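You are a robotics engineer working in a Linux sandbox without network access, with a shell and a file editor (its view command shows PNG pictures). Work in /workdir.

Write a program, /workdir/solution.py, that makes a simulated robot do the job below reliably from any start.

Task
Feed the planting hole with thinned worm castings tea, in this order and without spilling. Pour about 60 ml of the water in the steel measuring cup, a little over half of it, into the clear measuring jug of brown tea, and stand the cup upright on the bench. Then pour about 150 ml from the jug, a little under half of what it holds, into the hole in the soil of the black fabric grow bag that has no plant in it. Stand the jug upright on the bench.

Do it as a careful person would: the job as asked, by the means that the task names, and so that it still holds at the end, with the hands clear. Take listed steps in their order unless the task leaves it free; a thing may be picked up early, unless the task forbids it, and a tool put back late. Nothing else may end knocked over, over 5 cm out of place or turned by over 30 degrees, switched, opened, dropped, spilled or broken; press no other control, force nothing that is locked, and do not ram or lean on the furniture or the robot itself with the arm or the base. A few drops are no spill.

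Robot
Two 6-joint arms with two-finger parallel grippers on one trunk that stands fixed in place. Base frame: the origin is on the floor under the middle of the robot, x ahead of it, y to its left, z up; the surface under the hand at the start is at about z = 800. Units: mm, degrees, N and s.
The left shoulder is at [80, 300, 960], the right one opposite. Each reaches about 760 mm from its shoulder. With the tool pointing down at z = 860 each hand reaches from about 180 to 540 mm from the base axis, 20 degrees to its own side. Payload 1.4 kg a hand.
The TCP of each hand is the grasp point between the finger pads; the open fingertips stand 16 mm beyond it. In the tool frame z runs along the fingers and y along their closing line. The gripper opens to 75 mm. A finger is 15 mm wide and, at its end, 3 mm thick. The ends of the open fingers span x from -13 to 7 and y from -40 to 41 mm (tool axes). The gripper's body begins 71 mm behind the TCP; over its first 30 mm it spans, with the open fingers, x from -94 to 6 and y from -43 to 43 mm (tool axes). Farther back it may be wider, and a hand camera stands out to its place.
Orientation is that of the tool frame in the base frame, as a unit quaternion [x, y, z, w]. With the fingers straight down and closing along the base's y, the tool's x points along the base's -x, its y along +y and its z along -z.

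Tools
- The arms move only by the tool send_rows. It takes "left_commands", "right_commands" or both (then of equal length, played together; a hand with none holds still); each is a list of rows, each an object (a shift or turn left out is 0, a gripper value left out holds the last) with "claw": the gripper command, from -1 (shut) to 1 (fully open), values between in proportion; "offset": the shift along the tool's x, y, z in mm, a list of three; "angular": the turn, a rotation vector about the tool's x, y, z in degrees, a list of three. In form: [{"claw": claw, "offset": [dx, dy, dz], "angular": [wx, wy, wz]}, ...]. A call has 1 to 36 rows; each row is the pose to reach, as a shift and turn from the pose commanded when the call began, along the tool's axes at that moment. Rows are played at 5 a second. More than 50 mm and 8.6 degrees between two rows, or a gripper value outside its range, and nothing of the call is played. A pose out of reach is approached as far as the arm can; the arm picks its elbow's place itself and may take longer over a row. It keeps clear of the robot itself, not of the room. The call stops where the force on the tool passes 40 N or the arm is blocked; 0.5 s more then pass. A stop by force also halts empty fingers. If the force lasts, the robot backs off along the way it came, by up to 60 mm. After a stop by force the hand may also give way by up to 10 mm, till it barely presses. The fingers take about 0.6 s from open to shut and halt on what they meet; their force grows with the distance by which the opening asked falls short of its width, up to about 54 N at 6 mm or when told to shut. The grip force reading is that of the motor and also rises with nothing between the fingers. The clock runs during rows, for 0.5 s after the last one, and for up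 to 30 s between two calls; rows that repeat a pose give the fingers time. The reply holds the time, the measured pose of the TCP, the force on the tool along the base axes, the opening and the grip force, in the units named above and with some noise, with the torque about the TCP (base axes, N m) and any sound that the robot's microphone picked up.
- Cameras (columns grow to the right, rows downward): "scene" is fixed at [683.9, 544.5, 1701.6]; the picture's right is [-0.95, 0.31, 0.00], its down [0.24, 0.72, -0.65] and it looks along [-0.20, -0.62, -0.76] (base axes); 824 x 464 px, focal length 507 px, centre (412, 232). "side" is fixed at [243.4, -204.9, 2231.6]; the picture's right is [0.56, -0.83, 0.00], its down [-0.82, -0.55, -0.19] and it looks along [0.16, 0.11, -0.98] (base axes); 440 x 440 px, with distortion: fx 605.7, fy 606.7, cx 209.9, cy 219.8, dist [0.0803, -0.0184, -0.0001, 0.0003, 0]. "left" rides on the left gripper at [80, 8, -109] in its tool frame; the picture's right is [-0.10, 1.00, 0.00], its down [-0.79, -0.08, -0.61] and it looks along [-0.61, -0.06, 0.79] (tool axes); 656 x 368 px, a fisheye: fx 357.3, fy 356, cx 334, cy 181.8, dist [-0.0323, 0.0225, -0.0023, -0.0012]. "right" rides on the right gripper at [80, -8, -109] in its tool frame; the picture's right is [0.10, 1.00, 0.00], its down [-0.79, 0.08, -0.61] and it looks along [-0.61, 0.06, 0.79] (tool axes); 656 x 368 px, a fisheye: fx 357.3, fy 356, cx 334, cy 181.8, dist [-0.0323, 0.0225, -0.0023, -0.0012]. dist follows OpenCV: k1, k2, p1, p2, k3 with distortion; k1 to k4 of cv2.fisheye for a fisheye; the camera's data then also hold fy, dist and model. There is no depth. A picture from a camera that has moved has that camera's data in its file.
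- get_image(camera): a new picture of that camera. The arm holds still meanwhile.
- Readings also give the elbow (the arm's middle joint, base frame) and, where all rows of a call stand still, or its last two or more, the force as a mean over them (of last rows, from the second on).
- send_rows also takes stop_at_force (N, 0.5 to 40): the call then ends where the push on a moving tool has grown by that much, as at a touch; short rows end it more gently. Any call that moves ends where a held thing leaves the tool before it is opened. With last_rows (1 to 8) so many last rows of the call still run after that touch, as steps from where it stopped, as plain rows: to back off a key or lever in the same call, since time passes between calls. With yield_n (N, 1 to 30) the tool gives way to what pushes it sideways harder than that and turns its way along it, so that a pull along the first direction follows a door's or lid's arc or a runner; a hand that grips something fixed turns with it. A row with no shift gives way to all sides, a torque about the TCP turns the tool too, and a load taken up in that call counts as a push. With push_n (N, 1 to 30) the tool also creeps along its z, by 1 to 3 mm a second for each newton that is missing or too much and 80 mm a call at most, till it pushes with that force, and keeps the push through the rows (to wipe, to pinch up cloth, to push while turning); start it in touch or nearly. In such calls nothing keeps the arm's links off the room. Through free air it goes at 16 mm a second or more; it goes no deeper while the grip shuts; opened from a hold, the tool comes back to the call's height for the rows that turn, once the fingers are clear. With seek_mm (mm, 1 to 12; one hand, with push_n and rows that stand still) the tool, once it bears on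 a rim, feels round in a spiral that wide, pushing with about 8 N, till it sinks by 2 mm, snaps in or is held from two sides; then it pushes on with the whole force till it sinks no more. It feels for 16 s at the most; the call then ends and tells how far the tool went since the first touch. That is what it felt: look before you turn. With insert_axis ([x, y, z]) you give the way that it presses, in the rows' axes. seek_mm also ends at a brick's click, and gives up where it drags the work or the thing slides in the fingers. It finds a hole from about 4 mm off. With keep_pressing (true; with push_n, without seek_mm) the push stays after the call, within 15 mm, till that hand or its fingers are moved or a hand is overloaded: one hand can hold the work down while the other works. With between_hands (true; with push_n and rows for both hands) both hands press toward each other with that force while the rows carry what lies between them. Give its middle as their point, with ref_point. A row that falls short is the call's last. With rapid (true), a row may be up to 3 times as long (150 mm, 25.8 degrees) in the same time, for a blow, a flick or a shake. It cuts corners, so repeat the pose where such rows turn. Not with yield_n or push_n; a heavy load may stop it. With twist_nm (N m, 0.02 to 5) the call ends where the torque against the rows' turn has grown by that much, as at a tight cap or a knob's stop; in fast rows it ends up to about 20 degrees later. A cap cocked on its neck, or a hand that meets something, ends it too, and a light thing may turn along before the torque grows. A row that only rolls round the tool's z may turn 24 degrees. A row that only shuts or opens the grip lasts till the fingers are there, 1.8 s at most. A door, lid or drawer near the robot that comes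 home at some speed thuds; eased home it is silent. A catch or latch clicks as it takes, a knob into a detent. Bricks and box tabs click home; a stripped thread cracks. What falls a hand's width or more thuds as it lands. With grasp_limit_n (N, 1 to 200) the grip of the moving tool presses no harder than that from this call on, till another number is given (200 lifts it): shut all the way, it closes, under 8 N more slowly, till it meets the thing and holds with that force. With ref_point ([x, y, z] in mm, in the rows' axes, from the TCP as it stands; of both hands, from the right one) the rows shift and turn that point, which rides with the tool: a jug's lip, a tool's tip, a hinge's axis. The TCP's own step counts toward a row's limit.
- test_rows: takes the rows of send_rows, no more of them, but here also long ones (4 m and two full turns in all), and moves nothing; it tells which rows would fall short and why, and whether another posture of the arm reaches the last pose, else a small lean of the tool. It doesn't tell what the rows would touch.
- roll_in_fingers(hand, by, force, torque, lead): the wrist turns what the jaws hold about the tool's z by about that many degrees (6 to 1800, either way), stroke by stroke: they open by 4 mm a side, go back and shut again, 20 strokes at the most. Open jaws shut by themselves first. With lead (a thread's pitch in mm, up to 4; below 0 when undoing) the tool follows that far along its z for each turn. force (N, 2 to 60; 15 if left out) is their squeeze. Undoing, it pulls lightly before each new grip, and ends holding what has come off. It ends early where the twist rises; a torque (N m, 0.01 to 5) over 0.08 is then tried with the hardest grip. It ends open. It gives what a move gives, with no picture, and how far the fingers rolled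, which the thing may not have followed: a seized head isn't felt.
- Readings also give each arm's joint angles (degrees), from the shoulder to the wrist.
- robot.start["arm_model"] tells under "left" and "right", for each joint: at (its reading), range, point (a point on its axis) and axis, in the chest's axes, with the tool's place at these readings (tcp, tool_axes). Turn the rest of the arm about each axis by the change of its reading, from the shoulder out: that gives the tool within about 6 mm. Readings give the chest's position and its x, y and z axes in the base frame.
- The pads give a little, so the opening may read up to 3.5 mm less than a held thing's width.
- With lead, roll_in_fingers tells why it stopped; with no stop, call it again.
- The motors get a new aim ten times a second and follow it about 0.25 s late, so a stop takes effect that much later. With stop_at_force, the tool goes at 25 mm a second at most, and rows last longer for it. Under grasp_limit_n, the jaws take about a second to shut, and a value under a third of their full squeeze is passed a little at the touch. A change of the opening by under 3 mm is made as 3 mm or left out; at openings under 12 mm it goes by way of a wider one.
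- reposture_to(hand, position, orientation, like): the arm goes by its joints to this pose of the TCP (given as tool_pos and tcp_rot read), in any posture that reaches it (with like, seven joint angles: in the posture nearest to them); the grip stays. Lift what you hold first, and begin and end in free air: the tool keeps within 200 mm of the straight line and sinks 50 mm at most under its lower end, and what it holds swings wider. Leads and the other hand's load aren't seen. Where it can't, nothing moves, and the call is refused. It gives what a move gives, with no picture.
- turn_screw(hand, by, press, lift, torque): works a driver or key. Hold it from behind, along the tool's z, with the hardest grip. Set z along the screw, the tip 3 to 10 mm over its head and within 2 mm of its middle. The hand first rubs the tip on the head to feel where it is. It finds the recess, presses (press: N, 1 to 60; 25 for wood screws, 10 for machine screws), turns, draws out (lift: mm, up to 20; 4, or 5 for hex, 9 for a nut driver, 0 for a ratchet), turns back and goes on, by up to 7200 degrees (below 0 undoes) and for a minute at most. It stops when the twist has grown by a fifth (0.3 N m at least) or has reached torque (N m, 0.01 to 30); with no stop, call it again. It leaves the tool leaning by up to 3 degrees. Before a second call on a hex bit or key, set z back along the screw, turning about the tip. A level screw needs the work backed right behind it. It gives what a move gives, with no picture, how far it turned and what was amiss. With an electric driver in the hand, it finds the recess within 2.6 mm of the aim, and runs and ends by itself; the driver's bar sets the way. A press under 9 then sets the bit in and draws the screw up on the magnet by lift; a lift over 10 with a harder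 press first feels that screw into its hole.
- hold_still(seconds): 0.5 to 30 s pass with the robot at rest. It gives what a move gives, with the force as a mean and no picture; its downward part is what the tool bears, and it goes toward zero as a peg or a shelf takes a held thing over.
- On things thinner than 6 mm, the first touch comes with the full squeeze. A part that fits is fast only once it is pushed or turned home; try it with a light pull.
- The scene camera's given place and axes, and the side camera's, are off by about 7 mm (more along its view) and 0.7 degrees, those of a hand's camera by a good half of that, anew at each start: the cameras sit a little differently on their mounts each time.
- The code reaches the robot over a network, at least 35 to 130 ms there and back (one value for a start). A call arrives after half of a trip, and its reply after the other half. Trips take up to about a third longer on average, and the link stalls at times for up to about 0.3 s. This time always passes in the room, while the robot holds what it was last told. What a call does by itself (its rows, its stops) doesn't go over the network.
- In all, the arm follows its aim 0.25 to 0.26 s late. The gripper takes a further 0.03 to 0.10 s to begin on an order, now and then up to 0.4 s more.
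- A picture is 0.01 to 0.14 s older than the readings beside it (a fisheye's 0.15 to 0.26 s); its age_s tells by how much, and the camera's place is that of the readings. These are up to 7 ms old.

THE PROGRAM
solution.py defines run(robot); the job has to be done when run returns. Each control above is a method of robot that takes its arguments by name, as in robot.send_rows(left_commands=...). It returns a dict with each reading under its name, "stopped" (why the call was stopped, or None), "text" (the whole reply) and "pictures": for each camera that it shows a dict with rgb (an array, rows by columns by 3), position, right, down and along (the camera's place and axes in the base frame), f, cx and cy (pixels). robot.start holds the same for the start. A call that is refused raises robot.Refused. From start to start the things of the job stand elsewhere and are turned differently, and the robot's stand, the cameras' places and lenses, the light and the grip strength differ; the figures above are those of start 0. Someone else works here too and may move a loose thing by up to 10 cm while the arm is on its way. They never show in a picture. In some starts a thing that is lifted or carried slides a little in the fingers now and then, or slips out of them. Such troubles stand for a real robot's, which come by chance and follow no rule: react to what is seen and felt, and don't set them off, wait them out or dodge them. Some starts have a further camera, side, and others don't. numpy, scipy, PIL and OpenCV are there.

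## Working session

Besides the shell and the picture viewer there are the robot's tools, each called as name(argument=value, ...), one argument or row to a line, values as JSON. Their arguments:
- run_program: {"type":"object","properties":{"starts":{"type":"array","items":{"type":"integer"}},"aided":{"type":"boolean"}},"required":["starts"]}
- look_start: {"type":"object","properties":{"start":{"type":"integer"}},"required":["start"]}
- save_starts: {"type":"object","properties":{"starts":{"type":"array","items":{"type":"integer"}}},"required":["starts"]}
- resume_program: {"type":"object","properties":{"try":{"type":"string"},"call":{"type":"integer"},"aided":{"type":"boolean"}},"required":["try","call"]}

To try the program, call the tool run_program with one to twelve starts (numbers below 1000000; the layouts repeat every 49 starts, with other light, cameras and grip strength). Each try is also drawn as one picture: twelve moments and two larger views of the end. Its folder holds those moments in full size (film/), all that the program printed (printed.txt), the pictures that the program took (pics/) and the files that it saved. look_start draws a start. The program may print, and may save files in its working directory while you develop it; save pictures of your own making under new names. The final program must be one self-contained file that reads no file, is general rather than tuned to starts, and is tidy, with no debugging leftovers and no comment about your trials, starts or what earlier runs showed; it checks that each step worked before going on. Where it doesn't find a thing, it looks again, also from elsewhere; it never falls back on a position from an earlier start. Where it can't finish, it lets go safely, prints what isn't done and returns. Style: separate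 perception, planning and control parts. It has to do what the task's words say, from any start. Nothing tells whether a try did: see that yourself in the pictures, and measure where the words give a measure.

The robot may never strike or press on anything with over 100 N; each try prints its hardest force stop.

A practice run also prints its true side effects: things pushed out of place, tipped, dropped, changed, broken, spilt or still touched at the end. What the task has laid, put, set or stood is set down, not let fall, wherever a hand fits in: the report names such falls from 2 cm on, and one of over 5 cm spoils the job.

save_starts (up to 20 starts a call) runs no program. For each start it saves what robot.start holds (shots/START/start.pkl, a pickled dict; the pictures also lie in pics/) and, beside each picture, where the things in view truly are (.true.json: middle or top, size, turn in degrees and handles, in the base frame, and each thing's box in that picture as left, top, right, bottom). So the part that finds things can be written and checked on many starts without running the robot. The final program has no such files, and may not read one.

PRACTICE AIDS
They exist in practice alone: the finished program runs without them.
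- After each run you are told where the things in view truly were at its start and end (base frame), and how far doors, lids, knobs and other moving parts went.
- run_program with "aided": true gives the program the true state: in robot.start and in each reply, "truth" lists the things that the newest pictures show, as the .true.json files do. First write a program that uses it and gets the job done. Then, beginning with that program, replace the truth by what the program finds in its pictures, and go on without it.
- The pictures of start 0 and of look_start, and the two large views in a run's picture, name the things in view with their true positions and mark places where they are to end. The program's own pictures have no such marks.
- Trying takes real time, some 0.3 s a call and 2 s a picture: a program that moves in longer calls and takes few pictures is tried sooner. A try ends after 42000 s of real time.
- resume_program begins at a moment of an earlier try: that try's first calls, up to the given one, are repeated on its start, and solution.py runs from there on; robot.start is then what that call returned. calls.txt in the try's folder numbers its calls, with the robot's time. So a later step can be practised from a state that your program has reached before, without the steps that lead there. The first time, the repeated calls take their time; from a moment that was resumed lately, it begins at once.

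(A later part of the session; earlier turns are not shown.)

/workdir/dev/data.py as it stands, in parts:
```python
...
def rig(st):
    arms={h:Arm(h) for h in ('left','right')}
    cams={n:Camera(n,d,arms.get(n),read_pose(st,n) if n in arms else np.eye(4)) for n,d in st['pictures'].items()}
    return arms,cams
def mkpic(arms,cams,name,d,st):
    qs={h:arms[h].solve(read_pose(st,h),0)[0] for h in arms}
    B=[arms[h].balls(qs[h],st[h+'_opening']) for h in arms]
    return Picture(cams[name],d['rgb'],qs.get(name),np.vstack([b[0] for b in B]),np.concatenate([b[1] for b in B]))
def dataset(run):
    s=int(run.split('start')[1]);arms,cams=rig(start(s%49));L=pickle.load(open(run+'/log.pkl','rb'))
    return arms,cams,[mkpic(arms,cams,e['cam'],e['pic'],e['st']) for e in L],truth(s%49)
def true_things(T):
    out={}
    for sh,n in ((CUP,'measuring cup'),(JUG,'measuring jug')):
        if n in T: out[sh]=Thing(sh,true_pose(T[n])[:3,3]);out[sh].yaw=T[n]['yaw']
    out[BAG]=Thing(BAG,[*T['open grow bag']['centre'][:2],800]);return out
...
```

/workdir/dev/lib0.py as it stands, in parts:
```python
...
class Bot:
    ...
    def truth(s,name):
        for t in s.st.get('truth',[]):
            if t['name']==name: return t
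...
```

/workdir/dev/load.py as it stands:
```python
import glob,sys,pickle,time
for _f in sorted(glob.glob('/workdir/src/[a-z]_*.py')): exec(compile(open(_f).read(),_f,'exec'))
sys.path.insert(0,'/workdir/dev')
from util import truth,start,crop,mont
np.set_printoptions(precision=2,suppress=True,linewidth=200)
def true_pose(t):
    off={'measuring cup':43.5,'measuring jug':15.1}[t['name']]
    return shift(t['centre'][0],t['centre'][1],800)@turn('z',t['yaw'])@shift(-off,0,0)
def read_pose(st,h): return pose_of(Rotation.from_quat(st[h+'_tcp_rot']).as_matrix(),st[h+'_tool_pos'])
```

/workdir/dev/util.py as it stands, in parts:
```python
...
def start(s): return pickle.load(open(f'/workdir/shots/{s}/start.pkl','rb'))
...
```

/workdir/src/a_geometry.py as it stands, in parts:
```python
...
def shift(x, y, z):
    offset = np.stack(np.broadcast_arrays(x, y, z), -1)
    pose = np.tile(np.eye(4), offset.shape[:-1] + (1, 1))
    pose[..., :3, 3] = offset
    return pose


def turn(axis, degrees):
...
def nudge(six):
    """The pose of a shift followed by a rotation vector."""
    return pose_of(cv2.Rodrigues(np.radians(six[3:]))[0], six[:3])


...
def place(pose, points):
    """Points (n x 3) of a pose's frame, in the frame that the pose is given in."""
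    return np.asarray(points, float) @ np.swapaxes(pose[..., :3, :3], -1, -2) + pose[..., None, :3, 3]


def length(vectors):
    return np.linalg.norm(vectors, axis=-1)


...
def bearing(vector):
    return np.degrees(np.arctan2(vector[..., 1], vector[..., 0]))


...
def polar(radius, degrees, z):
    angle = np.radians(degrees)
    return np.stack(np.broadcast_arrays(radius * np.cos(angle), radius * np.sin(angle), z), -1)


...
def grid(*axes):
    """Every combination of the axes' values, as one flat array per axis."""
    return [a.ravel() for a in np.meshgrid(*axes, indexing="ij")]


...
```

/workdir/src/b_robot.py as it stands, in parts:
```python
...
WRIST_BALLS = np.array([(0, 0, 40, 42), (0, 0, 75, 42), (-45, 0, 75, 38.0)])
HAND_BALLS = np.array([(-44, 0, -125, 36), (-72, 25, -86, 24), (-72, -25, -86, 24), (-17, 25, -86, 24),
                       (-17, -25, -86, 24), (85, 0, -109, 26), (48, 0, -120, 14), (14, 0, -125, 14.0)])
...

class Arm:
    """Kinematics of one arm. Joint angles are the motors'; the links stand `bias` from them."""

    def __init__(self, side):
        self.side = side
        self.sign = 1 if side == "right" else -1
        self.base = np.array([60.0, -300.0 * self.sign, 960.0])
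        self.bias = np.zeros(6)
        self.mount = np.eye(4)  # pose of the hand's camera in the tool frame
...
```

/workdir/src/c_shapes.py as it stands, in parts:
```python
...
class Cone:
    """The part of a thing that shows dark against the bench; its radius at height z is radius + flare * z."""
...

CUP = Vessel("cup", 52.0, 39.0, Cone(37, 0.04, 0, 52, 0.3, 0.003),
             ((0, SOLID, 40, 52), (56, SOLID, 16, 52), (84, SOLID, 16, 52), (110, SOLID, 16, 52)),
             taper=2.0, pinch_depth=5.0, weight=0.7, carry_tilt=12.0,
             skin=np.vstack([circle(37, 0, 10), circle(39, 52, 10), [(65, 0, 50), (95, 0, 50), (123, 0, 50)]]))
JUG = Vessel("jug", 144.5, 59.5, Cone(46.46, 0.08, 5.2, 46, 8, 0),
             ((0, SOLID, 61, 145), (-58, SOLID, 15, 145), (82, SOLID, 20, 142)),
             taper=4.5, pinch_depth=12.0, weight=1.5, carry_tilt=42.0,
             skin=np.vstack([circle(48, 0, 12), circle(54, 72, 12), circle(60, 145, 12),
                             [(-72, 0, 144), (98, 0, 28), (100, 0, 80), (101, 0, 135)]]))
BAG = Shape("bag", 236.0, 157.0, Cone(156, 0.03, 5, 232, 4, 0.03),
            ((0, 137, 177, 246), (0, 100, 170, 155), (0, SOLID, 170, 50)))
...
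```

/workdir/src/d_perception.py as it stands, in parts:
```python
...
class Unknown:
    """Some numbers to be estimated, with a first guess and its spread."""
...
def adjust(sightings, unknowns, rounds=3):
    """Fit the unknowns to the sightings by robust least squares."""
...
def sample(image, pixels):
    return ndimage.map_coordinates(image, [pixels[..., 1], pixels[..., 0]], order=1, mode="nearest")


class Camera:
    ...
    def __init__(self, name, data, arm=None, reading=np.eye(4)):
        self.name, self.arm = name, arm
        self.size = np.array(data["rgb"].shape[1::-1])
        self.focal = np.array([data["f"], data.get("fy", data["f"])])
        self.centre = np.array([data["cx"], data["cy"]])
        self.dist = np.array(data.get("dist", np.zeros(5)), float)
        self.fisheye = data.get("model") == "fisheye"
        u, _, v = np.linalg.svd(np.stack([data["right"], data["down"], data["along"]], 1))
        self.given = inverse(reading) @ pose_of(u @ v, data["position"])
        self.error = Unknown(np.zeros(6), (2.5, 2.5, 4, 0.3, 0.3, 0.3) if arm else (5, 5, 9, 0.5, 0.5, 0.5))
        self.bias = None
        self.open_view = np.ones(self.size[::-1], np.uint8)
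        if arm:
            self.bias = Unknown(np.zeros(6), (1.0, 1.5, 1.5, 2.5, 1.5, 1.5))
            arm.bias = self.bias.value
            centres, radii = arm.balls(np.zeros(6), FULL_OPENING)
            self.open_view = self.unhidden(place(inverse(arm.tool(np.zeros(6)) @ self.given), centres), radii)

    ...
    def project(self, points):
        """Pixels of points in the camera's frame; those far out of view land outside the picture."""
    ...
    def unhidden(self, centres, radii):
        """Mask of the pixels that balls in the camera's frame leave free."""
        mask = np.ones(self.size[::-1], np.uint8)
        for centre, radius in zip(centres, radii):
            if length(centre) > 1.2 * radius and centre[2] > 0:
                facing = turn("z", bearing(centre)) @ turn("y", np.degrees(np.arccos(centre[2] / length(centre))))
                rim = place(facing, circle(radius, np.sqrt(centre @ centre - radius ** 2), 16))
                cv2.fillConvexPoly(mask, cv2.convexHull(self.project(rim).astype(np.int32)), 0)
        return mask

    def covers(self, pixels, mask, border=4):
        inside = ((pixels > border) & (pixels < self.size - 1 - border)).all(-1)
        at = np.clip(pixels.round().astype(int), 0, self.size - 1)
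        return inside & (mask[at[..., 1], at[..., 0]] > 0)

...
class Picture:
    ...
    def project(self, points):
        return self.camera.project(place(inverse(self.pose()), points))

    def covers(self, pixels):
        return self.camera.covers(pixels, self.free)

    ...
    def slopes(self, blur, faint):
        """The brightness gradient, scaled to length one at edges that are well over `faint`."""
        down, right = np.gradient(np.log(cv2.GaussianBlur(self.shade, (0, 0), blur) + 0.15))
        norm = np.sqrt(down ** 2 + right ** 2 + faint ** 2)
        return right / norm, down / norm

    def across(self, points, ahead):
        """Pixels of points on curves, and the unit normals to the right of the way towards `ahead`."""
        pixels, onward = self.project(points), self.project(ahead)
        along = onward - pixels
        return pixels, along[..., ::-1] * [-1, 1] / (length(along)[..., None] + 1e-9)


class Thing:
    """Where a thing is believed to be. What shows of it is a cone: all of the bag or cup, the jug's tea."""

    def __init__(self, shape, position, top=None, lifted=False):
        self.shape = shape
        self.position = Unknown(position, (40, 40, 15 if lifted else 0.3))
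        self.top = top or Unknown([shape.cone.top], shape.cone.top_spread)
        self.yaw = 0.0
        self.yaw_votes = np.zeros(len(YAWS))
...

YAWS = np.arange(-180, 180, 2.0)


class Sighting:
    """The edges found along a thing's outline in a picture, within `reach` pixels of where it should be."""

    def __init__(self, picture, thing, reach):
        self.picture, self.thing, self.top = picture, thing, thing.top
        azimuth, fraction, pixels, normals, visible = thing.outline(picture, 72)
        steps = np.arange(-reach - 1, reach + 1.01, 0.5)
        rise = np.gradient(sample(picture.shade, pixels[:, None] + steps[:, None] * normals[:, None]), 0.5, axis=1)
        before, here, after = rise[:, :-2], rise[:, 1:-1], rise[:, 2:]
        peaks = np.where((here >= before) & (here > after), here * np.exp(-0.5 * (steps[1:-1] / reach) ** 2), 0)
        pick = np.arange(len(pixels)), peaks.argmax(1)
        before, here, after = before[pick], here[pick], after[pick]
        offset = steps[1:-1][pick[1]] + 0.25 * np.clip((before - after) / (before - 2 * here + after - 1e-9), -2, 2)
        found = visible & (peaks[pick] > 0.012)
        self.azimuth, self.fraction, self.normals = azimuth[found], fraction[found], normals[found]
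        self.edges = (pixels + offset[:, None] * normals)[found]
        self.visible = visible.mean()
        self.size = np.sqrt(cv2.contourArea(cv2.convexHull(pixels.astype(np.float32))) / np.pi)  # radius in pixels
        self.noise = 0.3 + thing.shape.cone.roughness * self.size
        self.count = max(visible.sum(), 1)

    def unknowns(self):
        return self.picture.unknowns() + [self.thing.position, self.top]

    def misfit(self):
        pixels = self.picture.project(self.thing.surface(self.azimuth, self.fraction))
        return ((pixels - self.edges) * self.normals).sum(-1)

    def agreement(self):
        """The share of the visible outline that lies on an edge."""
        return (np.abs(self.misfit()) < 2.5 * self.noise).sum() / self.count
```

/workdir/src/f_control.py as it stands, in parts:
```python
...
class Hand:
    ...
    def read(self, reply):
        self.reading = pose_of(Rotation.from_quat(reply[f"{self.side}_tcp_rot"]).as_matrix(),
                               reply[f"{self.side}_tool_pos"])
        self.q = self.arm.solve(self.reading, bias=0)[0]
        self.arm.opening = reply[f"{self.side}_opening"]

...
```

View /tmp/m.png

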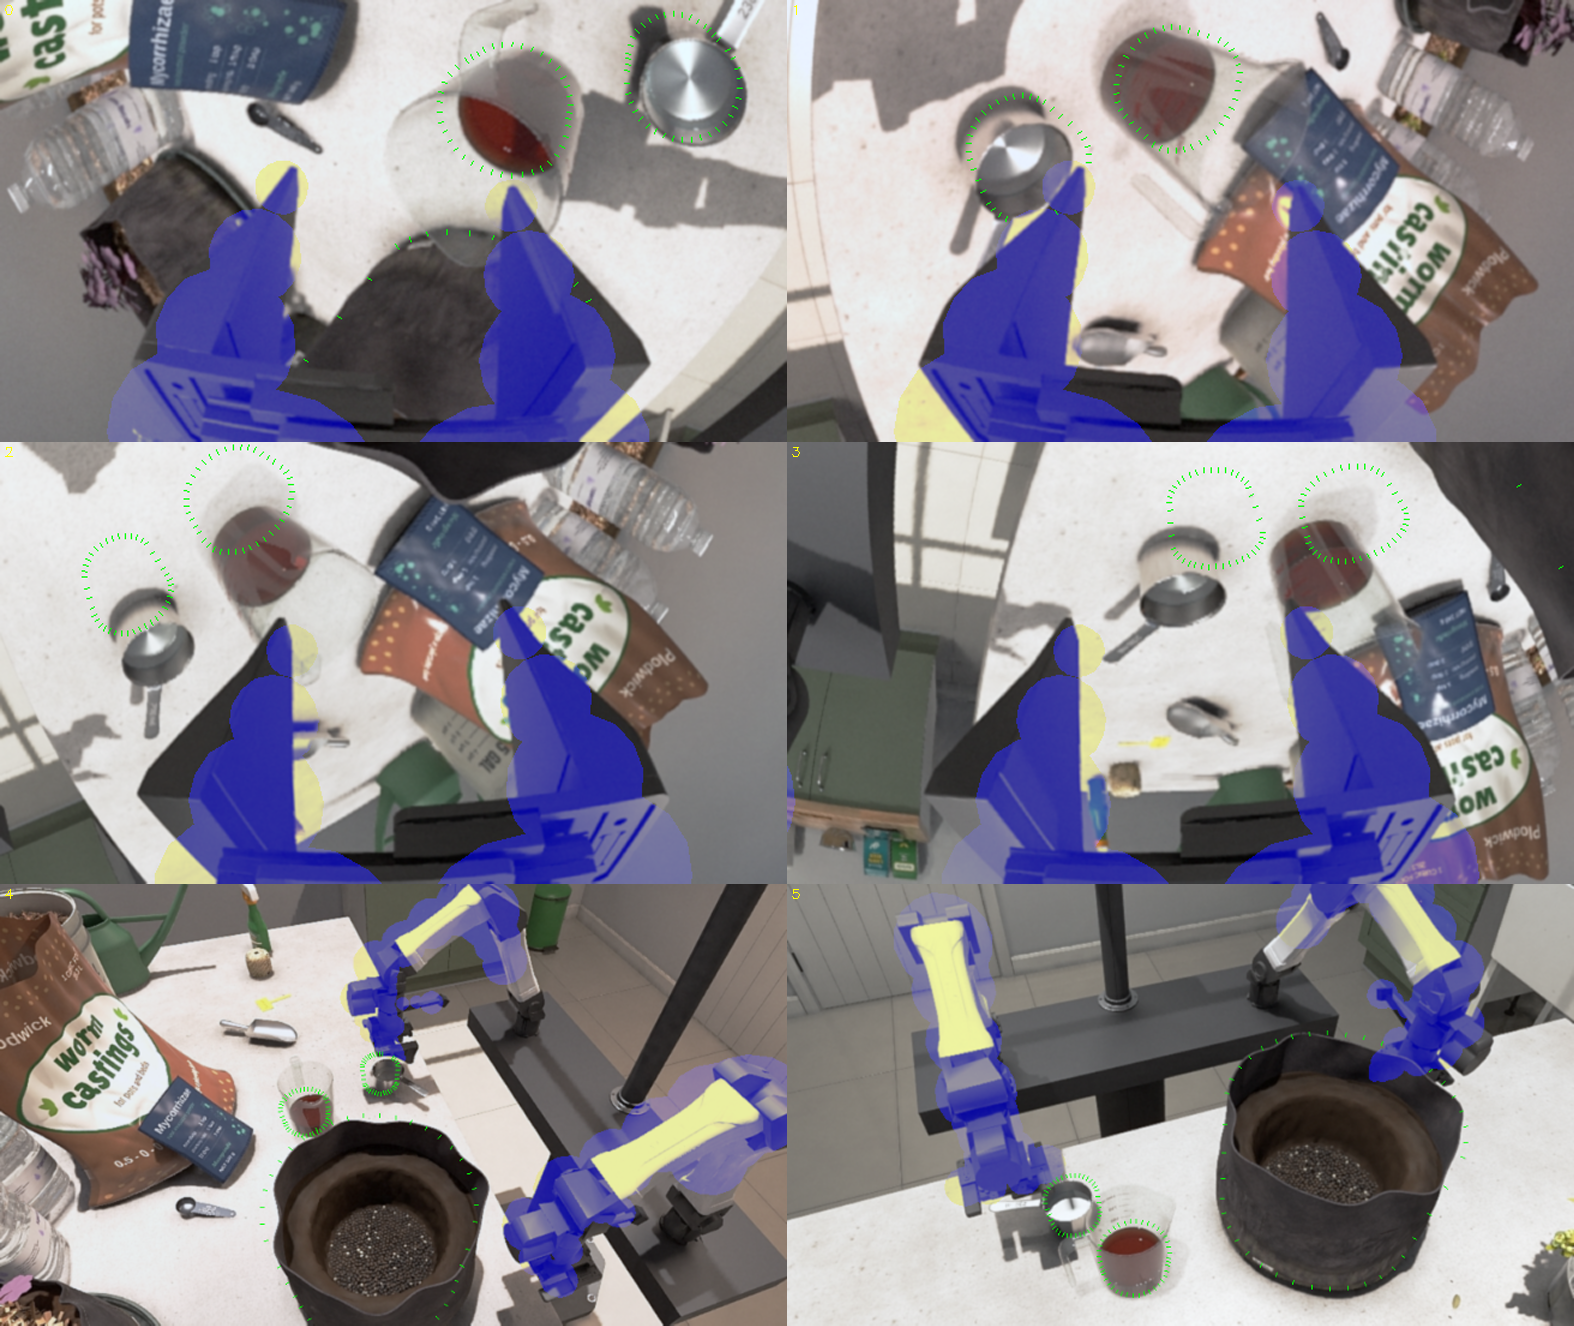

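```bash
cd /workdir && python3 - <<'E'
s=open('src/b_robot.py').read()
a=s.index('HAND_BALLS =');b=s.index('class Arm:')
s=s[:a]+'''HAND_BALLS = np.array([(-44, 0, -125, 36), (-72, 25, -86, 24), (-72, -25, -86, 24), (-15, 28, -86, 24),
                       (-15, -28, -86, 24), (-12, 0, -84, 24), (85, 0, -109, 26), (48, 0, -122, 14),
                       (14, 0, -125, 14.0)])
FINGER_BALLS = np.array([(-64, 18, -62, 26), (-18, 20, -58, 26), (-38, 12, -36, 18), (-13, 14, -32, 19),
                         (-7, 7, -10, 13), (-2, 2, 8, 9.0)])


'''+s[b:]
open('src/b_robot.py','w').write(s)
s=open('src/c_shapes.py').read()
s=s.replace('Cone(37, 0.04, 0, 52, 0.3, 0.003)','Cone(39, 0, 52, 52, 0.1, 0.003)').replace('Cone(156, 0.03, 5, 232, 4, 0.03)','Cone(153, 0.03, 10, 230, 4, 0.03)')
open('src/c_shapes.py','w').write(s)
s=open('src/d_perception.py').read()
s=s.replace("if length(centre) > 1.2 * radius and centre[2] > 0:","if length(centre) > 1.2 * radius and centre[2] > radius:").replace("for centre, radius in zip(centres, radii):","for centre, radius in zip(centres, radii + 2):")
s=s.replace("(1.0, 1.5, 1.5, 2.5, 1.5, 1.5)","(1.3, 1.8, 1.8, 2.8, 1.8, 1.8)")
a=s.index('class Thing:');b=s.index('class Sighting:')
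s=s[:a]+'''YAWS = np.arange(-180, 180, 2.0)
STANDING, LIFTED, LOOSE = (100, 100, 0.3, 0.05, 0.05), (30, 30, 30, 0.05, 0.05), (60, 60, 60, 4, 4)


class Thing:
    """Where a thing is believed to be: its foot's position and its lean, the top of its cone, and its yaw."""

    def __init__(self, shape, position, freedom=STANDING, top=None):
        self.shape = shape
        self.stand = Unknown([*position, 0, 0], freedom)
        self.top = top or Unknown([shape.cone.top], shape.cone.top_spread)
        self.yaw = 0.0

    @property
    def position(self):
        return self.stand.value[:3].copy()

    def pose(self):
        return shift(*self.position) @ turn("z", self.yaw)

    def surface(self, azimuth, fraction):
        cone = self.shape.cone
        z = cone.floor + fraction * (self.top.value[0] - cone.floor)
        return place(nudge(np.r_[self.stand.value, 0]), polar(cone.radius + cone.flare * z, azimuth, z))

    def outline(self, picture, count, offset=np.zeros(3)):
        """Points of the cone's outline: azimuths, fractions of the height, pixels, outward normals, visibility."""
        cone = self.shape.cone
        eye = picture.pose()[:3, 3] - self.position - offset
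        reach = (cone.radius + cone.flare * eye[..., 2:]) / length(eye[..., :2])[..., None]
        near = np.degrees(np.arccos(np.clip(reach, -1, 1)))  # half the arc of the foot that shows
        around = np.linspace(-180, 180, count, endpoint=False) + 0 * near
        rungs = np.linspace(0.2, 0.8, count // 12 if cone.top > cone.floor else 0)
        sides = np.repeat([-1, 1], len(rungs)) * near
        azimuth = bearing(eye)[..., None] + np.concatenate([around, sides], -1)
        fraction = np.concatenate([np.abs(around) >= near, np.tile(rungs, 2) + 0 * near], -1)
        real = np.concatenate([np.isfinite(around), np.abs(sides) > 20], -1)
        pixels, normals = picture.across(self.surface(azimuth, fraction) + offset[..., None, :],
                                         self.surface(azimuth + 0.5, fraction) + offset[..., None, :])
        return azimuth, fraction, pixels, normals, real & picture.covers(pixels)


'''+s[b:]
s=s.replace("[self.thing.position, self.top]","[self.thing.stand, self.thing.top]").replace("self.picture, self.thing, self.top = picture, thing, thing.top","self.picture, self.thing = picture, thing")
s+='''def likeness(picture, shape, pixels):
    """How well (0 to 1) the colours inside outlines suit a thing: dark bag, red-brown tea, shiny grey cup."""
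    middle = pixels.mean(-2, keepdims=True)
    inside = np.concatenate([middle + part * (pixels[..., k::3, :] - middle)
                             for k, part in enumerate((0.3, 0.6, 0.85))], -2)
    red, green, blue = (sample(picture.rgb[..., k], inside) for k in range(3))
    redness = ((red - green) / (red + green + 0.05)).mean(-1)
    yellowness = ((green - blue) / (green + blue + 0.15)).mean(-1)
    if shape is BAG:
        return np.interp(np.percentile(red, 80, axis=-1), (0.35, 0.55), (1, 0))
    if shape is JUG:
        return (np.interp(redness, (0.025, 0.07), (0, 1)) * np.interp(yellowness, (0.06, 0.14), (1, 0))
                * np.interp(np.percentile(green, 85, axis=-1), (0.55, 0.8), (1, 0)))
    return (np.interp(np.abs(redness), (0.03, 0.07), (1, 0)) * np.interp(np.abs(yellowness), (0.06, 0.12), (1, 0))
            * np.interp(green.std(-1), (0.03, 0.1), (0, 1)))


def scan(picture, shape, low, high, top=None):
    """The likeliest places of a thing in a box of space, best first."""
    step = shape.cone.radius / 8
    spots = np.stack(grid(*(np.arange(a, b + 1, size) for a, b, size in zip(low, high, (step, step, 35)))), -1)
    spots = spots[picture.camera.covers(picture.project(spots + [0, 0, shape.cone.top / 2]), 1 | picture.free)]
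    if not len(spots):
        return []
    probe = Thing(shape, np.zeros(3), top=top)
    scale = picture.camera.focal[0] / np.median(length(spots - picture.pose()[:3, 3]))
    right, down = picture.slopes(np.clip(0.4 * step * scale, 1, 4), 0.015)
    _, _, pixels, normals, visible = probe.outline(picture, 24, spots)
    along_edges = (sample(right, pixels) * normals[..., 0] + sample(down, pixels) * normals[..., 1]) * visible
    score = np.maximum(along_edges, 0) ** 3
    score = score.sum(-1) / np.maximum(visible.sum(-1), 0.7 * visible.shape[-1])
    hopeful = np.argsort(-score)[:1500]
    score, pixels, spots = score[hopeful] * likeness(picture, shape, pixels[hopeful]), pixels[hopeful], spots[hopeful]
    found = []
    while len(found) < 3 and score.max() > 0.2:
        best = score.argmax()
        found.append((score[best], spots[best]))
        score[length(pixels.mean(-2) - pixels[best].mean(-2)) < 0.5 * shape.cone.radius * scale] = 0
    return found


def trace(picture, shape, position, top=None):
    """A sighting of a thing that is about at `position`, its outline fitted to this picture alone."""
    probe = Thing(shape, position, LOOSE, None if top is None else Unknown(top.value, shape.cone.top_spread))
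    size = Sighting(picture, probe, 2).size
    for part in (0.16, 0.1, 0.06, 0.04):
        sighting = Sighting(picture, probe, max(part * size, 1.5) + size * shape.cone.roughness)
        if len(sighting.edges) < 20:
            return None
        adjust([sighting], [probe.stand, probe.top], 4)
    return sighting


'''
open('src/d_perception.py','w').write(s)
E
cat > /tmp/a.py <<'E'
exec(open('dev/data.py').read())
def test(p,th,tag,shapes,tol):
    out=[];drawn=[]
    for sh in shapes:
        if sh not in th: continue
        t0=time.time();dz=35 if p.camera.arm else 0
        f=scan(p,sh,(200,-550,800-dz),(800,500 if sh is BAG else 200,800+dz));o=th[sh].outline(p,36);c=o[2].mean(0)
        txt=f'{sh.name} vis {o[4].mean():.1f}'
        for sc,pos in f:
            s=trace(p,sh,pos)
            if s is None: continue
            d=length(s.thing.outline(p,36)[2].mean(0)-c);ok=d<tol*(1.5 if sh is BAG else 1)
            txt+=f' [{"T" if ok else "F"} {sc:.2f} a{s.agreement():.2f} v{s.visible:.1f}'+(f' {length((s.thing.position-th[sh].position)[:2]):.0f}' if ok and sh is BAG else '')+']'
            if sc==f[0][0]: drawn.append(s.thing)
        out.append(txt.ljust(48))
    print(tag,' '.join(out),f'{time.time()-t0:.1f}s');return drawn
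if sys.argv[1]=='hand':
  for r in (23,18,39):
    arms,cams,P,T=dataset(f'runs/009_start{r}');th=true_things(T)
    for i,p in enumerate(P): test(p,th,f'{r} {i:2d} {p.camera.name[0]}',(CUP,JUG),70)
else:
  for s in range(60):
    st=start(s);a,c=rig(st);th=true_things(truth(s))
    for n in ('scene','side'):
        if n in c: test(mkpic(a,c,n,st['pictures'][n],st),th,f'{s:2d} {n[:4]}',(BAG,CUP,JUG),25)
E
export OMP_NUM_THREADS=1 OPENBLAS_NUM_THREADS=1; python3 /tmp/a.py hand > /tmp/h.txt & python3 /tmp/a.py fixed > /tmp/f.txt; wait; cat /tmp/h.txt
```

```text
23  0 r cup vis 1.0 [T 0.63 a0.86 v1.0] [F 0.48 a0.50 v0.8] [F 0.40 a0.39 v0.9] jug vis 0.8 [T 0.91 a0.93 v0.8] [F 0.39 a0.37 v0.7] [T 0.35 a0.17 v0.8] 0.3s
23  1 r cup vis 1.0 [T 0.58 a0.54 v1.0] [F 0.40 a0.41 v0.5] [F 0.40 a0.28 v1.0] jug vis 0.8 [T 0.94 a0.94 v0.8] [F 0.40 a0.31 v0.8] [T 0.32 a0.26 v0.8] 0.3s
23  2 r cup vis 1.0 [T 0.68 a0.92 v1.0] [F 0.50 a0.50 v1.0] [F 0.50 a0.47 v1.0] jug vis 1.0 [T 0.93 a0.96 v1.0] [F 0.44 a0.47 v0.6] [F 0.44 a0.46 v0.7] 0.3s
23  3 r cup vis 1.0 [T 0.69 a0.86 v1.0] [F 0.39 a0.33 v0.6] [F 0.36 a0.29 v1.0] jug vis 1.0 [T 0.78 a0.85 v0.9] [F 0.30 a0.34 v0.7] [T 0.27 a0.35 v1.0] 0.3s
23  4 r cup vis 0.8 [T 0.63 a0.77 v0.7] [F 0.43 a0.36 v0.9] [F 0.40 a0.68 v1.0] jug vis 1.0 [T 0.97 a0.94 v1.0] [T 0.32 a0.32 v1.0] [T 0.30 a0.79 v1.0] 0.4s
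23  5 r cup vis 1.0 [T 0.62 a0.76 v1.0] [F 0.44 a0.46 v0.8] [F 0.38 a0.39 v1.0] jug vis 0.8 [T 0.91 a0.90 v0.7] [T 0.42 a0.92 v0.7] [F 0.29 a0.41 v0.8] 0.3s
23  6 r cup vis 0.8 [T 0.54 a0.82 v0.8] [T 0.41 a0.49 v0.8] [F 0.41 a0.39 v1.0] jug vis 1.0 [T 0.86 a0.88 v1.0] [T 0.39 a0.39 v1.0] [T 0.35 a0.51 v1.0] 0.4s
23  7 r cup vis 1.0 [T 0.67 a0.92 v1.0] [F 0.41 a0.42 v0.7] [T 0.33 a0.36 v1.0] jug vis 0.9 [T 0.94 a0.93 v1.0] [T 0.34 a0.24 v1.0] [F 0.31 a0.31 v1.0] 0.4s
23  8 r cup vis 1.0 [T 0.62 a0.85 v1.0] [F 0.47 a0.59 v0.5] [F 0.40 a0.36 v1.0] jug vis 1.0 [T 0.87 a0.80 v0.9] [T 0.34 a0.54 v0.8] [T 0.31 a0.56 v1.0] 0.4s
23  9 r cup vis 1.0 [T 0.53 a0.86 v1.0] [F 0.45 a0.40 v0.7] [T 0.35 a0.30 v0.9] jug vis 1.0 [T 0.89 a0.90 v1.0] [T 0.37 a0.36 v1.0] [T 0.37 a0.73 v1.0] 0.4s
23 10 r cup vis 1.0 [T 0.71 a0.89 v1.0] [F 0.58 a0.56 v1.0] [F 0.51 a0.36 v1.0] jug vis 1.0 [T 0.97 a1.00 v1.0] [T 0.40 a0.52 v1.0] [T 0.33 a0.36 v1.0] 0.3s
23 11 r cup vis 1.0 [T 0.57 a0.81 v1.0] [F 0.51 a0.56 v1.0] [F 0.45 a0.39 v1.0] jug vis 1.0 [T 0.94 a0.99 v1.0] [T 0.31 a0.33 v1.0] [T 0.28 a0.54 v1.0] 0.4s
23 12 r cup vis 0.9 [T 0.46 a0.78 v0.7] [F 0.40 a0.40 v1.0] [F 0.39 a0.47 v1.0] jug vis 0.9 [T 0.87 a0.84 v0.9] [F 0.48 a0.49 v0.7] [F 0.35 a0.51 v0.6] 0.3s
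23 13 r cup vis 1.0 [T 0.46 a0.97 v1.0] [F 0.42 a0.36 v1.0] [F 0.36 a0.42 v1.0] jug vis 0.8 [T 0.88 a0.97 v0.8] [T 0.36 a0.49 v0.8] [T 0.32 a0.35 v0.9] 0.3s
23 14 r cup vis 1.0 [T 0.80 a0.82 v1.0] [F 0.38 a0.25 v1.0] [F 0.37 a0.44 v1.0] jug vis 1.0 [T 0.97 a1.00 v1.0] [F 0.38 a0.37 v0.8] [T 0.36 a0.50 v1.0] 0.3s
23 15 r cup vis 1.0 [T 0.71 a0.85 v1.0] [F 0.44 a0.34 v0.9] [F 0.40 a0.31 v1.0] jug vis 0.7 [T 0.86 a0.95 v0.7] [T 0.31 a0.89 v0.7] [T 0.29 a0.46 v0.6] 0.3s
23 16 l cup vis 1.0 [T 0.52 a0.71 v1.0] [F 0.47 a0.48 v0.6] [F 0.44 a0.46 v0.6] jug vis 1.0 [T 0.92 a0.90 v1.0] [F 0.28 a0.27 v0.8] [T 0.27 a0.27 v1.0] 0.3s
23 17 l cup vis 1.0 [T 0.61 a0.43 v1.0] [F 0.57 a0.54 v1.0] [T 0.49 a0.54 v1.0] jug vis 1.0 [T 0.87 a0.94 v1.0] [T 0.40 a0.38 v1.0] [T 0.32 a0.24 v1.0] 0.3s
23 18 l cup vis 1.0 [F 0.57 a0.60 v0.6] [F 0.55 a0.47 v1.0] [T 0.53 a0.81 v1.0] jug vis 1.0 [T 0.92 a0.94 v1.0] [T 0.30 a0.23 v1.0] [T 0.28 a0.31 v1.0] 0.3s
23 19 l cup vis 1.0 [T 0.72 a0.83 v1.0] [F 0.50 a0.43 v1.0] [F 0.50 a0.55 v0.7] jug vis 1.0 [T 0.95 a0.90 v1.0] [F 0.54 a0.42 v0.7] [F 0.46 a0.47 v0.6] 0.3s
23 20 l cup vis 1.0 [T 0.62 a0.81 v1.0] [F 0.52 a0.43 v1.0] [T 0.49 a0.56 v1.0] jug vis 1.0 [T 0.86 a0.99 v1.0] [T 0.34 a0.58 v0.8] [T 0.33 a0.25 v1.0] 0.4s
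23 21 l cup vis 1.0 [T 0.68 a0.81 v1.0] [F 0.56 a0.50 v0.8] [F 0.50 a0.38 v1.0] jug vis 0.8 [T 0.87 a0.94 v0.9] [F 0.39 a0.33 v1.0] [T 0.37 a0.32 v0.8] 0.3s
23 22 l cup vis 1.0 [T 0.68 a0.97 v1.0] [F 0.52 a0.53 v1.0] [F 0.47 a0.32 v1.0] jug vis 0.9 [T 0.94 a0.87 v0.9] [T 0.40 a0.53 v0.9] [F 0.36 a0.33 v0.8] 0.3s
23 23 l cup vis 1.0 [T 0.56 a0.92 v1.0] [F 0.43 a0.39 v0.5] [F 0.38 a0.42 v0.8] jug vis 0.8 [T 0.68 a0.90 v0.7] [F 0.37 a0.35 v1.0] [T 0.25 a0.34 v0.7] 0.3s
23 24 l cup vis 1.0 [T 0.89 a0.81 v1.0] [F 0.55 a0.52 v0.7] [T 0.52 a0.58 v1.0] jug vis 0.8 [T 0.91 a0.97 v0.9] [F 0.39 a0.32 v1.0] [T 0.38 a0.37 v0.8] 0.4s
23 25 l cup vis 1.0 [T 0.78 a0.89 v1.0] [F 0.52 a0.42 v1.0] [T 0.49 a0.64 v1.0] jug vis 1.0 [T 0.92 a0.95 v1.0] [T 0.40 a0.56 v1.0] [T 0.35 a0.25 v1.0] 0.3s
23 26 s cup vis 1.0 [T 0.61 a0.71 v1.0] [T 0.46 a0.64 v1.0] [F 0.34 a0.39 v1.0] jug vis 1.0 [T 0.84 a0.76 v1.0] [T 0.40 a0.42 v1.0] [T 0.26 a0.46 v1.0] 0.2s
23 27 s cup vis 1.0 [F 0.54 a0.49 v1.0] [T 0.44 a0.65 v1.0] [F 0.42 a0.61 v1.0] jug vis 1.0 [T 0.86 a0.69 v1.0] [F 0.48 a0.42 v1.0] [F 0.40 a0.38 v1.0] 0.2s
18  0 r cup vis 1.0 [T 0.49 a0.79 v1.0] [T 0.47 a0.42 v1.0] [F 0.41 a0.53 v0.8] jug vis 0.8 [T 0.76 a0.85 v0.9] [T 0.43 a0.55 v0.8] [T 0.27 a0.33 v0.8] 0.3s
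18  1 r cup vis 1.0 [T 0.65 a0.86 v1.0] [F 0.50 a0.28 v1.0] [F 0.47 a0.39 v1.0] jug vis 0.9 [T 0.87 a0.87 v0.8] [T 0.34 a0.38 v0.8] [F 0.33 a0.32 v1.0] 0.3s
18  2 r cup vis 1.0 [T 0.66 a0.92 v1.0] [T 0.39 a0.39 v0.9] [F 0.37 a0.57 v0.5] jug vis 1.0 [T 0.90 a0.97 v0.8] [T 0.37 a0.38 v0.8] [T 0.26 a0.25 v0.6] 0.3s
18  3 r cup vis 1.0 [T 0.53 a0.90 v1.0] [F 0.44 a0.38 v1.0] [F 0.44 a0.38 v1.0] jug vis 0.9 [T 0.88 a0.89 v0.9] [F 0.36 a0.31 v1.0] [T 0.30 a0.33 v0.9] 0.3s
18  4 r cup vis 0.0                                      jug vis 0.0                                      0.0s
18  5 r cup vis 1.0 [T 0.69 a0.85 v1.0] [F 0.54 a0.53 v1.0] [T 0.46 a0.62 v1.0] jug vis 0.9 [T 0.89 a0.93 v1.0] [T 0.38 a0.48 v0.8] [T 0.31 a0.33 v1.0] 0.3s
18  6 r cup vis 0.8 [T 0.63 a0.81 v0.9] [F 0.46 a0.36 v1.0] [F 0.45 a0.40 v1.0] jug vis 1.0 [T 0.93 a0.96 v1.0] [T 0.37 a0.43 v1.0] [T 0.23 a0.25 v1.0] 0.3s
18  7 r cup vis 0.8 [T 0.62 a0.89 v0.9] [F 0.56 a0.45 v1.0] [F 0.50 a0.49 v1.0] jug vis 1.0 [T 0.79 a0.89 v1.0] [T 0.40 a0.42 v1.0] [T 0.27 a0.26 v1.0] 0.3s
18  8 r cup vis 1.0 [T 0.63 a0.92 v1.0] [F 0.52 a0.50 v1.0] [F 0.49 a0.50 v1.0] jug vis 1.0 [T 0.84 a0.96 v1.0] [T 0.31 a0.24 v1.0] [T 0.25 a0.26 v1.0] 0.3s
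18  9 r cup vis 1.0 [T 0.57 a0.56 v1.0] [F 0.48 a0.38 v1.0] [F 0.47 a0.47 v1.0] jug vis 1.0 [T 0.81 a0.94 v1.0] [T 0.37 a0.39 v1.0] [F 0.29 a0.31 v1.0] 0.2s
18 10 r cup vis 1.0 [T 0.61 a0.86 v0.9] [F 0.46 a0.38 v1.0] [T 0.45 a0.51 v1.0] jug vis 1.0 [T 0.92 a0.86 v1.0] [F 0.41 a0.26 v0.8] [T 0.26 a0.29 v1.0] 0.3s
18 11 r cup vis 0.7 [T 0.60 a0.82 v0.8] [F 0.45 a0.49 v0.6] jug vis 1.0 [T 0.91 a0.92 v1.0] [T 0.29 a0.35 v1.0] [T 0.22 a0.27 v1.0] 0.3s
18 12 r cup vis 1.0 [T 0.70 a0.63 v0.9] [F 0.62 a0.56 v0.7] [F 0.51 a0.50 v1.0] jug vis 0.9 [T 0.92 a0.93 v1.0] [F 0.40 a0.47 v0.6] 0.3s
18 13 r cup vis 1.0 [T 0.64 a0.83 v1.0] [F 0.41 a0.36 v0.9] jug vis 1.0 [T 0.83 a0.88 v1.0] [T 0.31 a0.20 v1.0] [F 0.30 a0.31 v1.0] 0.3s
18 14 r cup vis 1.0 [T 0.56 a0.86 v1.0] [F 0.52 a0.46 v1.0] [F 0.50 a0.43 v1.0] jug vis 0.9 [T 0.97 a0.99 v0.8] [T 0.39 a0.37 v0.8] [T 0.21 a0.26 v0.9] 0.4s
18 15 r cup vis 1.0 [T 0.62 a0.68 v1.0] [F 0.59 a0.50 v1.0] [F 0.57 a0.57 v1.0] jug vis 0.9 [T 0.90 a0.98 v0.7] [T 0.36 a0.98 v0.7] 0.2s
18 16 l cup vis 1.0 [T 0.82 a0.86 v1.0] [F 0.53 a0.58 v1.0] [T 0.51 a0.64 v1.0] jug vis 0.9 [T 0.92 a0.92 v1.0] [T 0.41 a0.52 v1.0] [T 0.36 a0.39 v1.0] 0.4s
18 17 l cup vis 0.7 [T 0.63 a0.90 v0.6] [T 0.50 a0.67 v0.6] [F 0.42 a0.45 v0.7] jug vis 1.0 [T 0.87 a0.94 v1.0] [T 0.44 a0.48 v1.0] [T 0.36 a0.57 v1.0] 0.4s
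18 18 l cup vis 1.0 [T 0.81 a0.80 v0.9] [F 0.66 a0.47 v1.0] [F 0.55 a0.57 v1.0] jug vis 1.0 [T 0.89 a0.93 v1.0] [T 0.49 a0.44 v1.0] [T 0.40 a0.29 v1.0] 0.4s
18 19 l cup vis 1.0 [T 0.58 a0.80 v1.0] [T 0.37 a0.40 v0.9] [F 0.35 a0.60 v0.5] jug vis 1.0 [T 0.89 a0.89 v1.0] [T 0.39 a0.43 v1.0] [T 0.37 a0.29 v0.9] 0.4s
18 20 l cup vis 1.0 [T 0.51 a0.58 v1.0] [T 0.51 a0.68 v1.0] [T 0.31 a0.34 v0.7] jug vis 1.0 [T 0.85 a0.81 v1.0] [F 0.44 a0.28 v0.7] [F 0.42 a0.30 v0.9] 0.3s
18 21 l cup vis 1.0 [T 0.76 a0.83 v1.0] [F 0.61 a0.54 v1.0] [T 0.53 a0.69 v1.0] jug vis 0.9 [T 0.85 a0.89 v1.0] [T 0.48 a0.52 v1.0] [T 0.43 a0.54 v1.0] 0.3s
18 22 l cup vis 1.0 [T 0.69 a0.89 v1.0] [F 0.60 a0.53 v1.0] [F 0.56 a0.50 v1.0] jug vis 1.0 [T 0.81 a0.94 v1.0] [T 0.43 a0.50 v1.0] [T 0.36 a0.44 v1.0] 0.4s
18 23 l cup vis 1.0 [T 0.45 a0.56 v1.0] [F 0.42 a0.50 v1.0] [F 0.40 a0.42 v1.0] jug vis 0.9 [T 0.70 a0.92 v1.0] [T 0.47 a0.31 v1.0] [T 0.39 a0.37 v1.0] 0.3s
18 24 l cup vis 1.0 [T 0.72 a0.93 v0.8] [F 0.58 a0.49 v1.0] [F 0.51 a0.62 v1.0] jug vis 1.0 [T 0.82 a0.95 v1.0] [T 0.39 a0.49 v1.0] [T 0.37 a0.45 v1.0] 0.3s
18 25 l cup vis 1.0 [T 0.76 a0.85 v1.0] [F 0.60 a0.56 v1.0] [T 0.54 a0.64 v1.0] jug vis 1.0 [T 0.93 a0.92 v1.0] [T 0.39 a0.37 v1.0] [T 0.34 a0.50 v1.0] 0.3s
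18 26 s cup vis 1.0 [T 0.62 a0.79 v1.0] [T 0.36 a0.65 v1.0] [F 0.29 a0.29 v1.0] jug vis 1.0 [T 0.89 a0.92 v1.0] [T 0.22 a0.55 v1.0] [F 0.22 a0.21 v1.0] 0.1s
18 27 s cup vis 1.0 [T 0.48 a0.69 v1.0] [T 0.38 a0.67 v1.0] jug vis 1.0 [T 0.80 a0.75 v1.0] [F 0.36 a0.44 v1.0] [F 0.32 a0.31 v1.0] 0.1s
39  0 r cup vis 1.0 [T 0.51 a0.60 v1.0] [T 0.41 a0.53 v1.0] [F 0.36 a0.40 v0.7] jug vis 1.0 [T 0.71 a0.72 v1.0] [T 0.38 a0.49 v0.9] [T 0.30 a0.25 v1.0] 0.3s
39  1 r cup vis 1.0 [F 0.59 a0.53 v1.0] [T 0.59 a0.92 v1.0] [F 0.57 a0.44 v0.8] jug vis 0.8 [T 0.91 a0.98 v0.8] [T 0.41 a0.35 v0.8] [T 0.34 a0.20 v0.7] 0.3s
39  2 r cup vis 1.0 [T 0.54 a0.88 v1.0] [F 0.34 a0.35 v0.6] [F 0.32 a0.42 v1.0] jug vis 0.7 [T 0.88 a0.81 v0.8] [T 0.50 a0.50 v0.6] [T 0.39 a0.39 v0.7] 0.3s
39  3 r cup vis 1.0 [T 0.71 a0.79 v1.0] [T 0.50 a0.58 v1.0] [F 0.45 a0.46 v1.0] jug vis 1.0 [T 0.80 a0.77 v1.0] [F 0.31 a0.37 v0.7] [T 0.31 a0.29 v0.9] 0.3s
39  4 r cup vis 1.0 [T 0.53 a0.54 v1.0] [T 0.43 a0.44 v1.0] [T 0.41 a0.56 v1.0] jug vis 1.0 [T 0.86 a0.85 v1.0] [F 0.32 a0.35 v1.0] [T 0.28 a0.26 v1.0] 0.3s
39  5 r cup vis 0.6 [T 0.57 a0.82 v0.6] [T 0.49 a0.64 v1.0] [F 0.44 a0.42 v1.0] jug vis 1.0 [T 0.90 a0.87 v1.0] [F 0.45 a0.28 v0.8] [T 0.35 a0.32 v1.0] 0.3s
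39  6 r cup vis 0.0                                      jug vis 0.0                                      0.0s
39  7 r cup vis 1.0 [T 0.46 a0.74 v1.0] [F 0.43 a0.32 v1.0] [T 0.34 a0.43 v1.0] jug vis 1.0 [T 0.84 a0.76 v1.0] [T 0.36 a0.30 v1.0] [T 0.32 a0.19 v1.0] 0.3s
39  8 r cup vis 1.0 [T 0.61 a0.89 v1.0] [F 0.43 a0.50 v0.7] [F 0.35 a0.38 v1.0] jug vis 0.9 [T 0.96 a0.82 v0.8] [F 0.47 a0.49 v0.5] 0.4s
39  9 r cup vis 1.0 [T 0.65 a0.43 v1.0] [T 0.45 a0.54 v1.0] [F 0.40 a0.40 v1.0] jug vis 0.7 [T 0.87 a0.86 v0.8] [T 0.45 a0.43 v0.7] [F 0.43 a0.36 v0.5] 0.3s
39 10 r cup vis 1.0 [T 0.39 a0.21 v1.0] [T 0.37 a0.46 v1.0] [F 0.36 a0.41 v0.7] jug vis 1.0 [T 0.86 a0.85 v1.0] [F 0.40 a0.34 v0.8] [F 0.39 a0.27 v1.0] 0.4s
39 11 r cup vis 1.0 [T 0.56 a0.96 v1.0] [F 0.35 a0.38 v1.0] [F 0.34 a0.38 v1.0] jug vis 0.9 [T 0.82 a0.97 v0.9] [F 0.32 a0.35 v1.0] [T 0.31 a0.37 v0.9] 0.2s
39 12 r cup vis 0.9 [T 0.54 a0.50 v1.0] [T 0.43 a0.40 v0.7] [F 0.41 a0.31 v0.7] jug vis 0.9 [T 0.90 a0.92 v0.9] [F 0.36 a0.32 v0.9] [T 0.29 a0.30 v1.0] 0.3s
39 13 r cup vis 1.0 [T 0.61 a0.60 v1.0] [F 0.41 a0.38 v0.6] [F 0.35 a0.43 v0.8] jug vis 1.0 [T 0.90 a0.85 v1.0] [F 0.35 a0.18 v0.7] 0.3s
39 14 r cup vis 1.0 [T 0.53 a0.43 v1.0] [T 0.47 a0.78 v1.0] [F 0.44 a0.49 v0.8] jug vis 0.9 [T 0.91 a0.89 v1.0] [T 0.37 a0.39 v0.8] [F 0.33 a0.36 v1.0] 0.3s
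39 15 r cup vis 0.8 [F 0.51 a0.44 v0.7] [T 0.37 a0.49 v1.0] [F 0.37 a0.42 v1.0] jug vis 1.0 [T 0.93 a0.90 v1.0] [T 0.45 a0.40 v1.0] [F 0.41 a0.38 v1.0] 0.4s
39 16 l cup vis 1.0 [F 0.54 a0.72 v1.0] [F 0.44 a0.59 v0.5] [F 0.41 a0.40 v1.0] jug vis 1.0                                      0.3s
39 17 l cup vis 1.0 [F 0.64 a0.62 v1.0] [F 0.63 a0.49 v1.0] [F 0.58 a0.54 v1.0] jug vis 1.0 [T 0.93 a0.96 v0.8] [T 0.49 a0.51 v0.8] [T 0.44 a0.36 v0.9] 0.3s
39 18 l cup vis 1.0 [T 0.65 a0.94 v1.0] [T 0.61 a0.65 v1.0] [F 0.56 a0.54 v1.0] jug vis 1.0 [T 0.91 a0.94 v1.0] [T 0.52 a0.45 v1.0] [T 0.46 a0.33 v1.0] 0.3s
39 19 l cup vis 1.0 [F 0.68 a0.65 v0.8] [T 0.68 a0.74 v0.9] [F 0.65 a0.51 v0.7] jug vis 1.0 [T 0.86 a0.95 v1.0] [T 0.47 a0.57 v1.0] [T 0.46 a0.31 v1.0] 0.3s
39 20 l cup vis 1.0 [F 0.62 a0.54 v1.0] [T 0.62 a0.64 v1.0] [F 0.59 a0.53 v1.0] jug vis 1.0 [T 0.90 a0.93 v0.8] [F 0.54 a0.42 v0.7] [T 0.49 a0.52 v0.8] 0.3s
39 21 l cup vis 0.8 [F 0.77 a0.60 v0.9] [T 0.73 a0.80 v0.7] [F 0.66 a0.73 v0.7] jug vis 1.0 [T 0.86 a0.94 v1.0] [F 0.51 a0.39 v1.0] [T 0.43 a0.54 v1.0] 0.3s
39 22 l cup vis 1.0 [F 0.72 a0.58 v1.0] [T 0.61 a0.62 v1.0] [T 0.60 a0.60 v1.0] jug vis 1.0 [T 0.88 a0.82 v0.8] [T 0.42 a0.36 v1.0] [T 0.39 a0.63 v0.8] 0.3s
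39 23 l cup vis 1.0 [T 0.63 a0.85 v1.0] [F 0.55 a0.55 v0.7] [F 0.49 a0.56 v1.0] jug vis 1.0 [T 0.76 a0.56 v1.0] [T 0.51 a0.43 v1.0] [T 0.33 a0.51 v1.0] 0.3s
39 24 l cup vis 0.7 [F 0.67 a0.62 v0.9] [F 0.63 a0.63 v1.0] [T 0.62 a0.76 v0.6] jug vis 1.0 [T 0.90 a0.94 v1.0] [T 0.52 a0.42 v1.0] [T 0.42 a0.30 v1.0] 0.4s
39 25 l cup vis 1.0 [F 0.68 a0.62 v1.0] [F 0.63 a0.54 v1.0] [F 0.63 a0.60 v1.0] jug vis 1.0 [T 0.90 a0.90 v0.8] [T 0.50 a0.35 v0.7] [T 0.49 a0.38 v0.8] 0.3s
39 26 s cup vis 1.0 [T 0.57 a0.64 v1.0] [T 0.43 a0.64 v1.0] [F 0.37 a0.38 v1.0] jug vis 1.0 [T 0.89 a0.89 v1.0] [F 0.39 a0.43 v1.0] [T 0.34 a0.36 v1.0] 0.1s
39 27 s cup vis 1.0 [F 0.56 a0.50 v1.0] [T 0.55 a0.61 v1.0] [T 0.50 a0.61 v1.0] jug vis 1.0 [T 0.88 a0.68 v1.0] [T 0.46 a0.33 v1.0] [T 0.43 a0.24 v1.0] 0.2s
```

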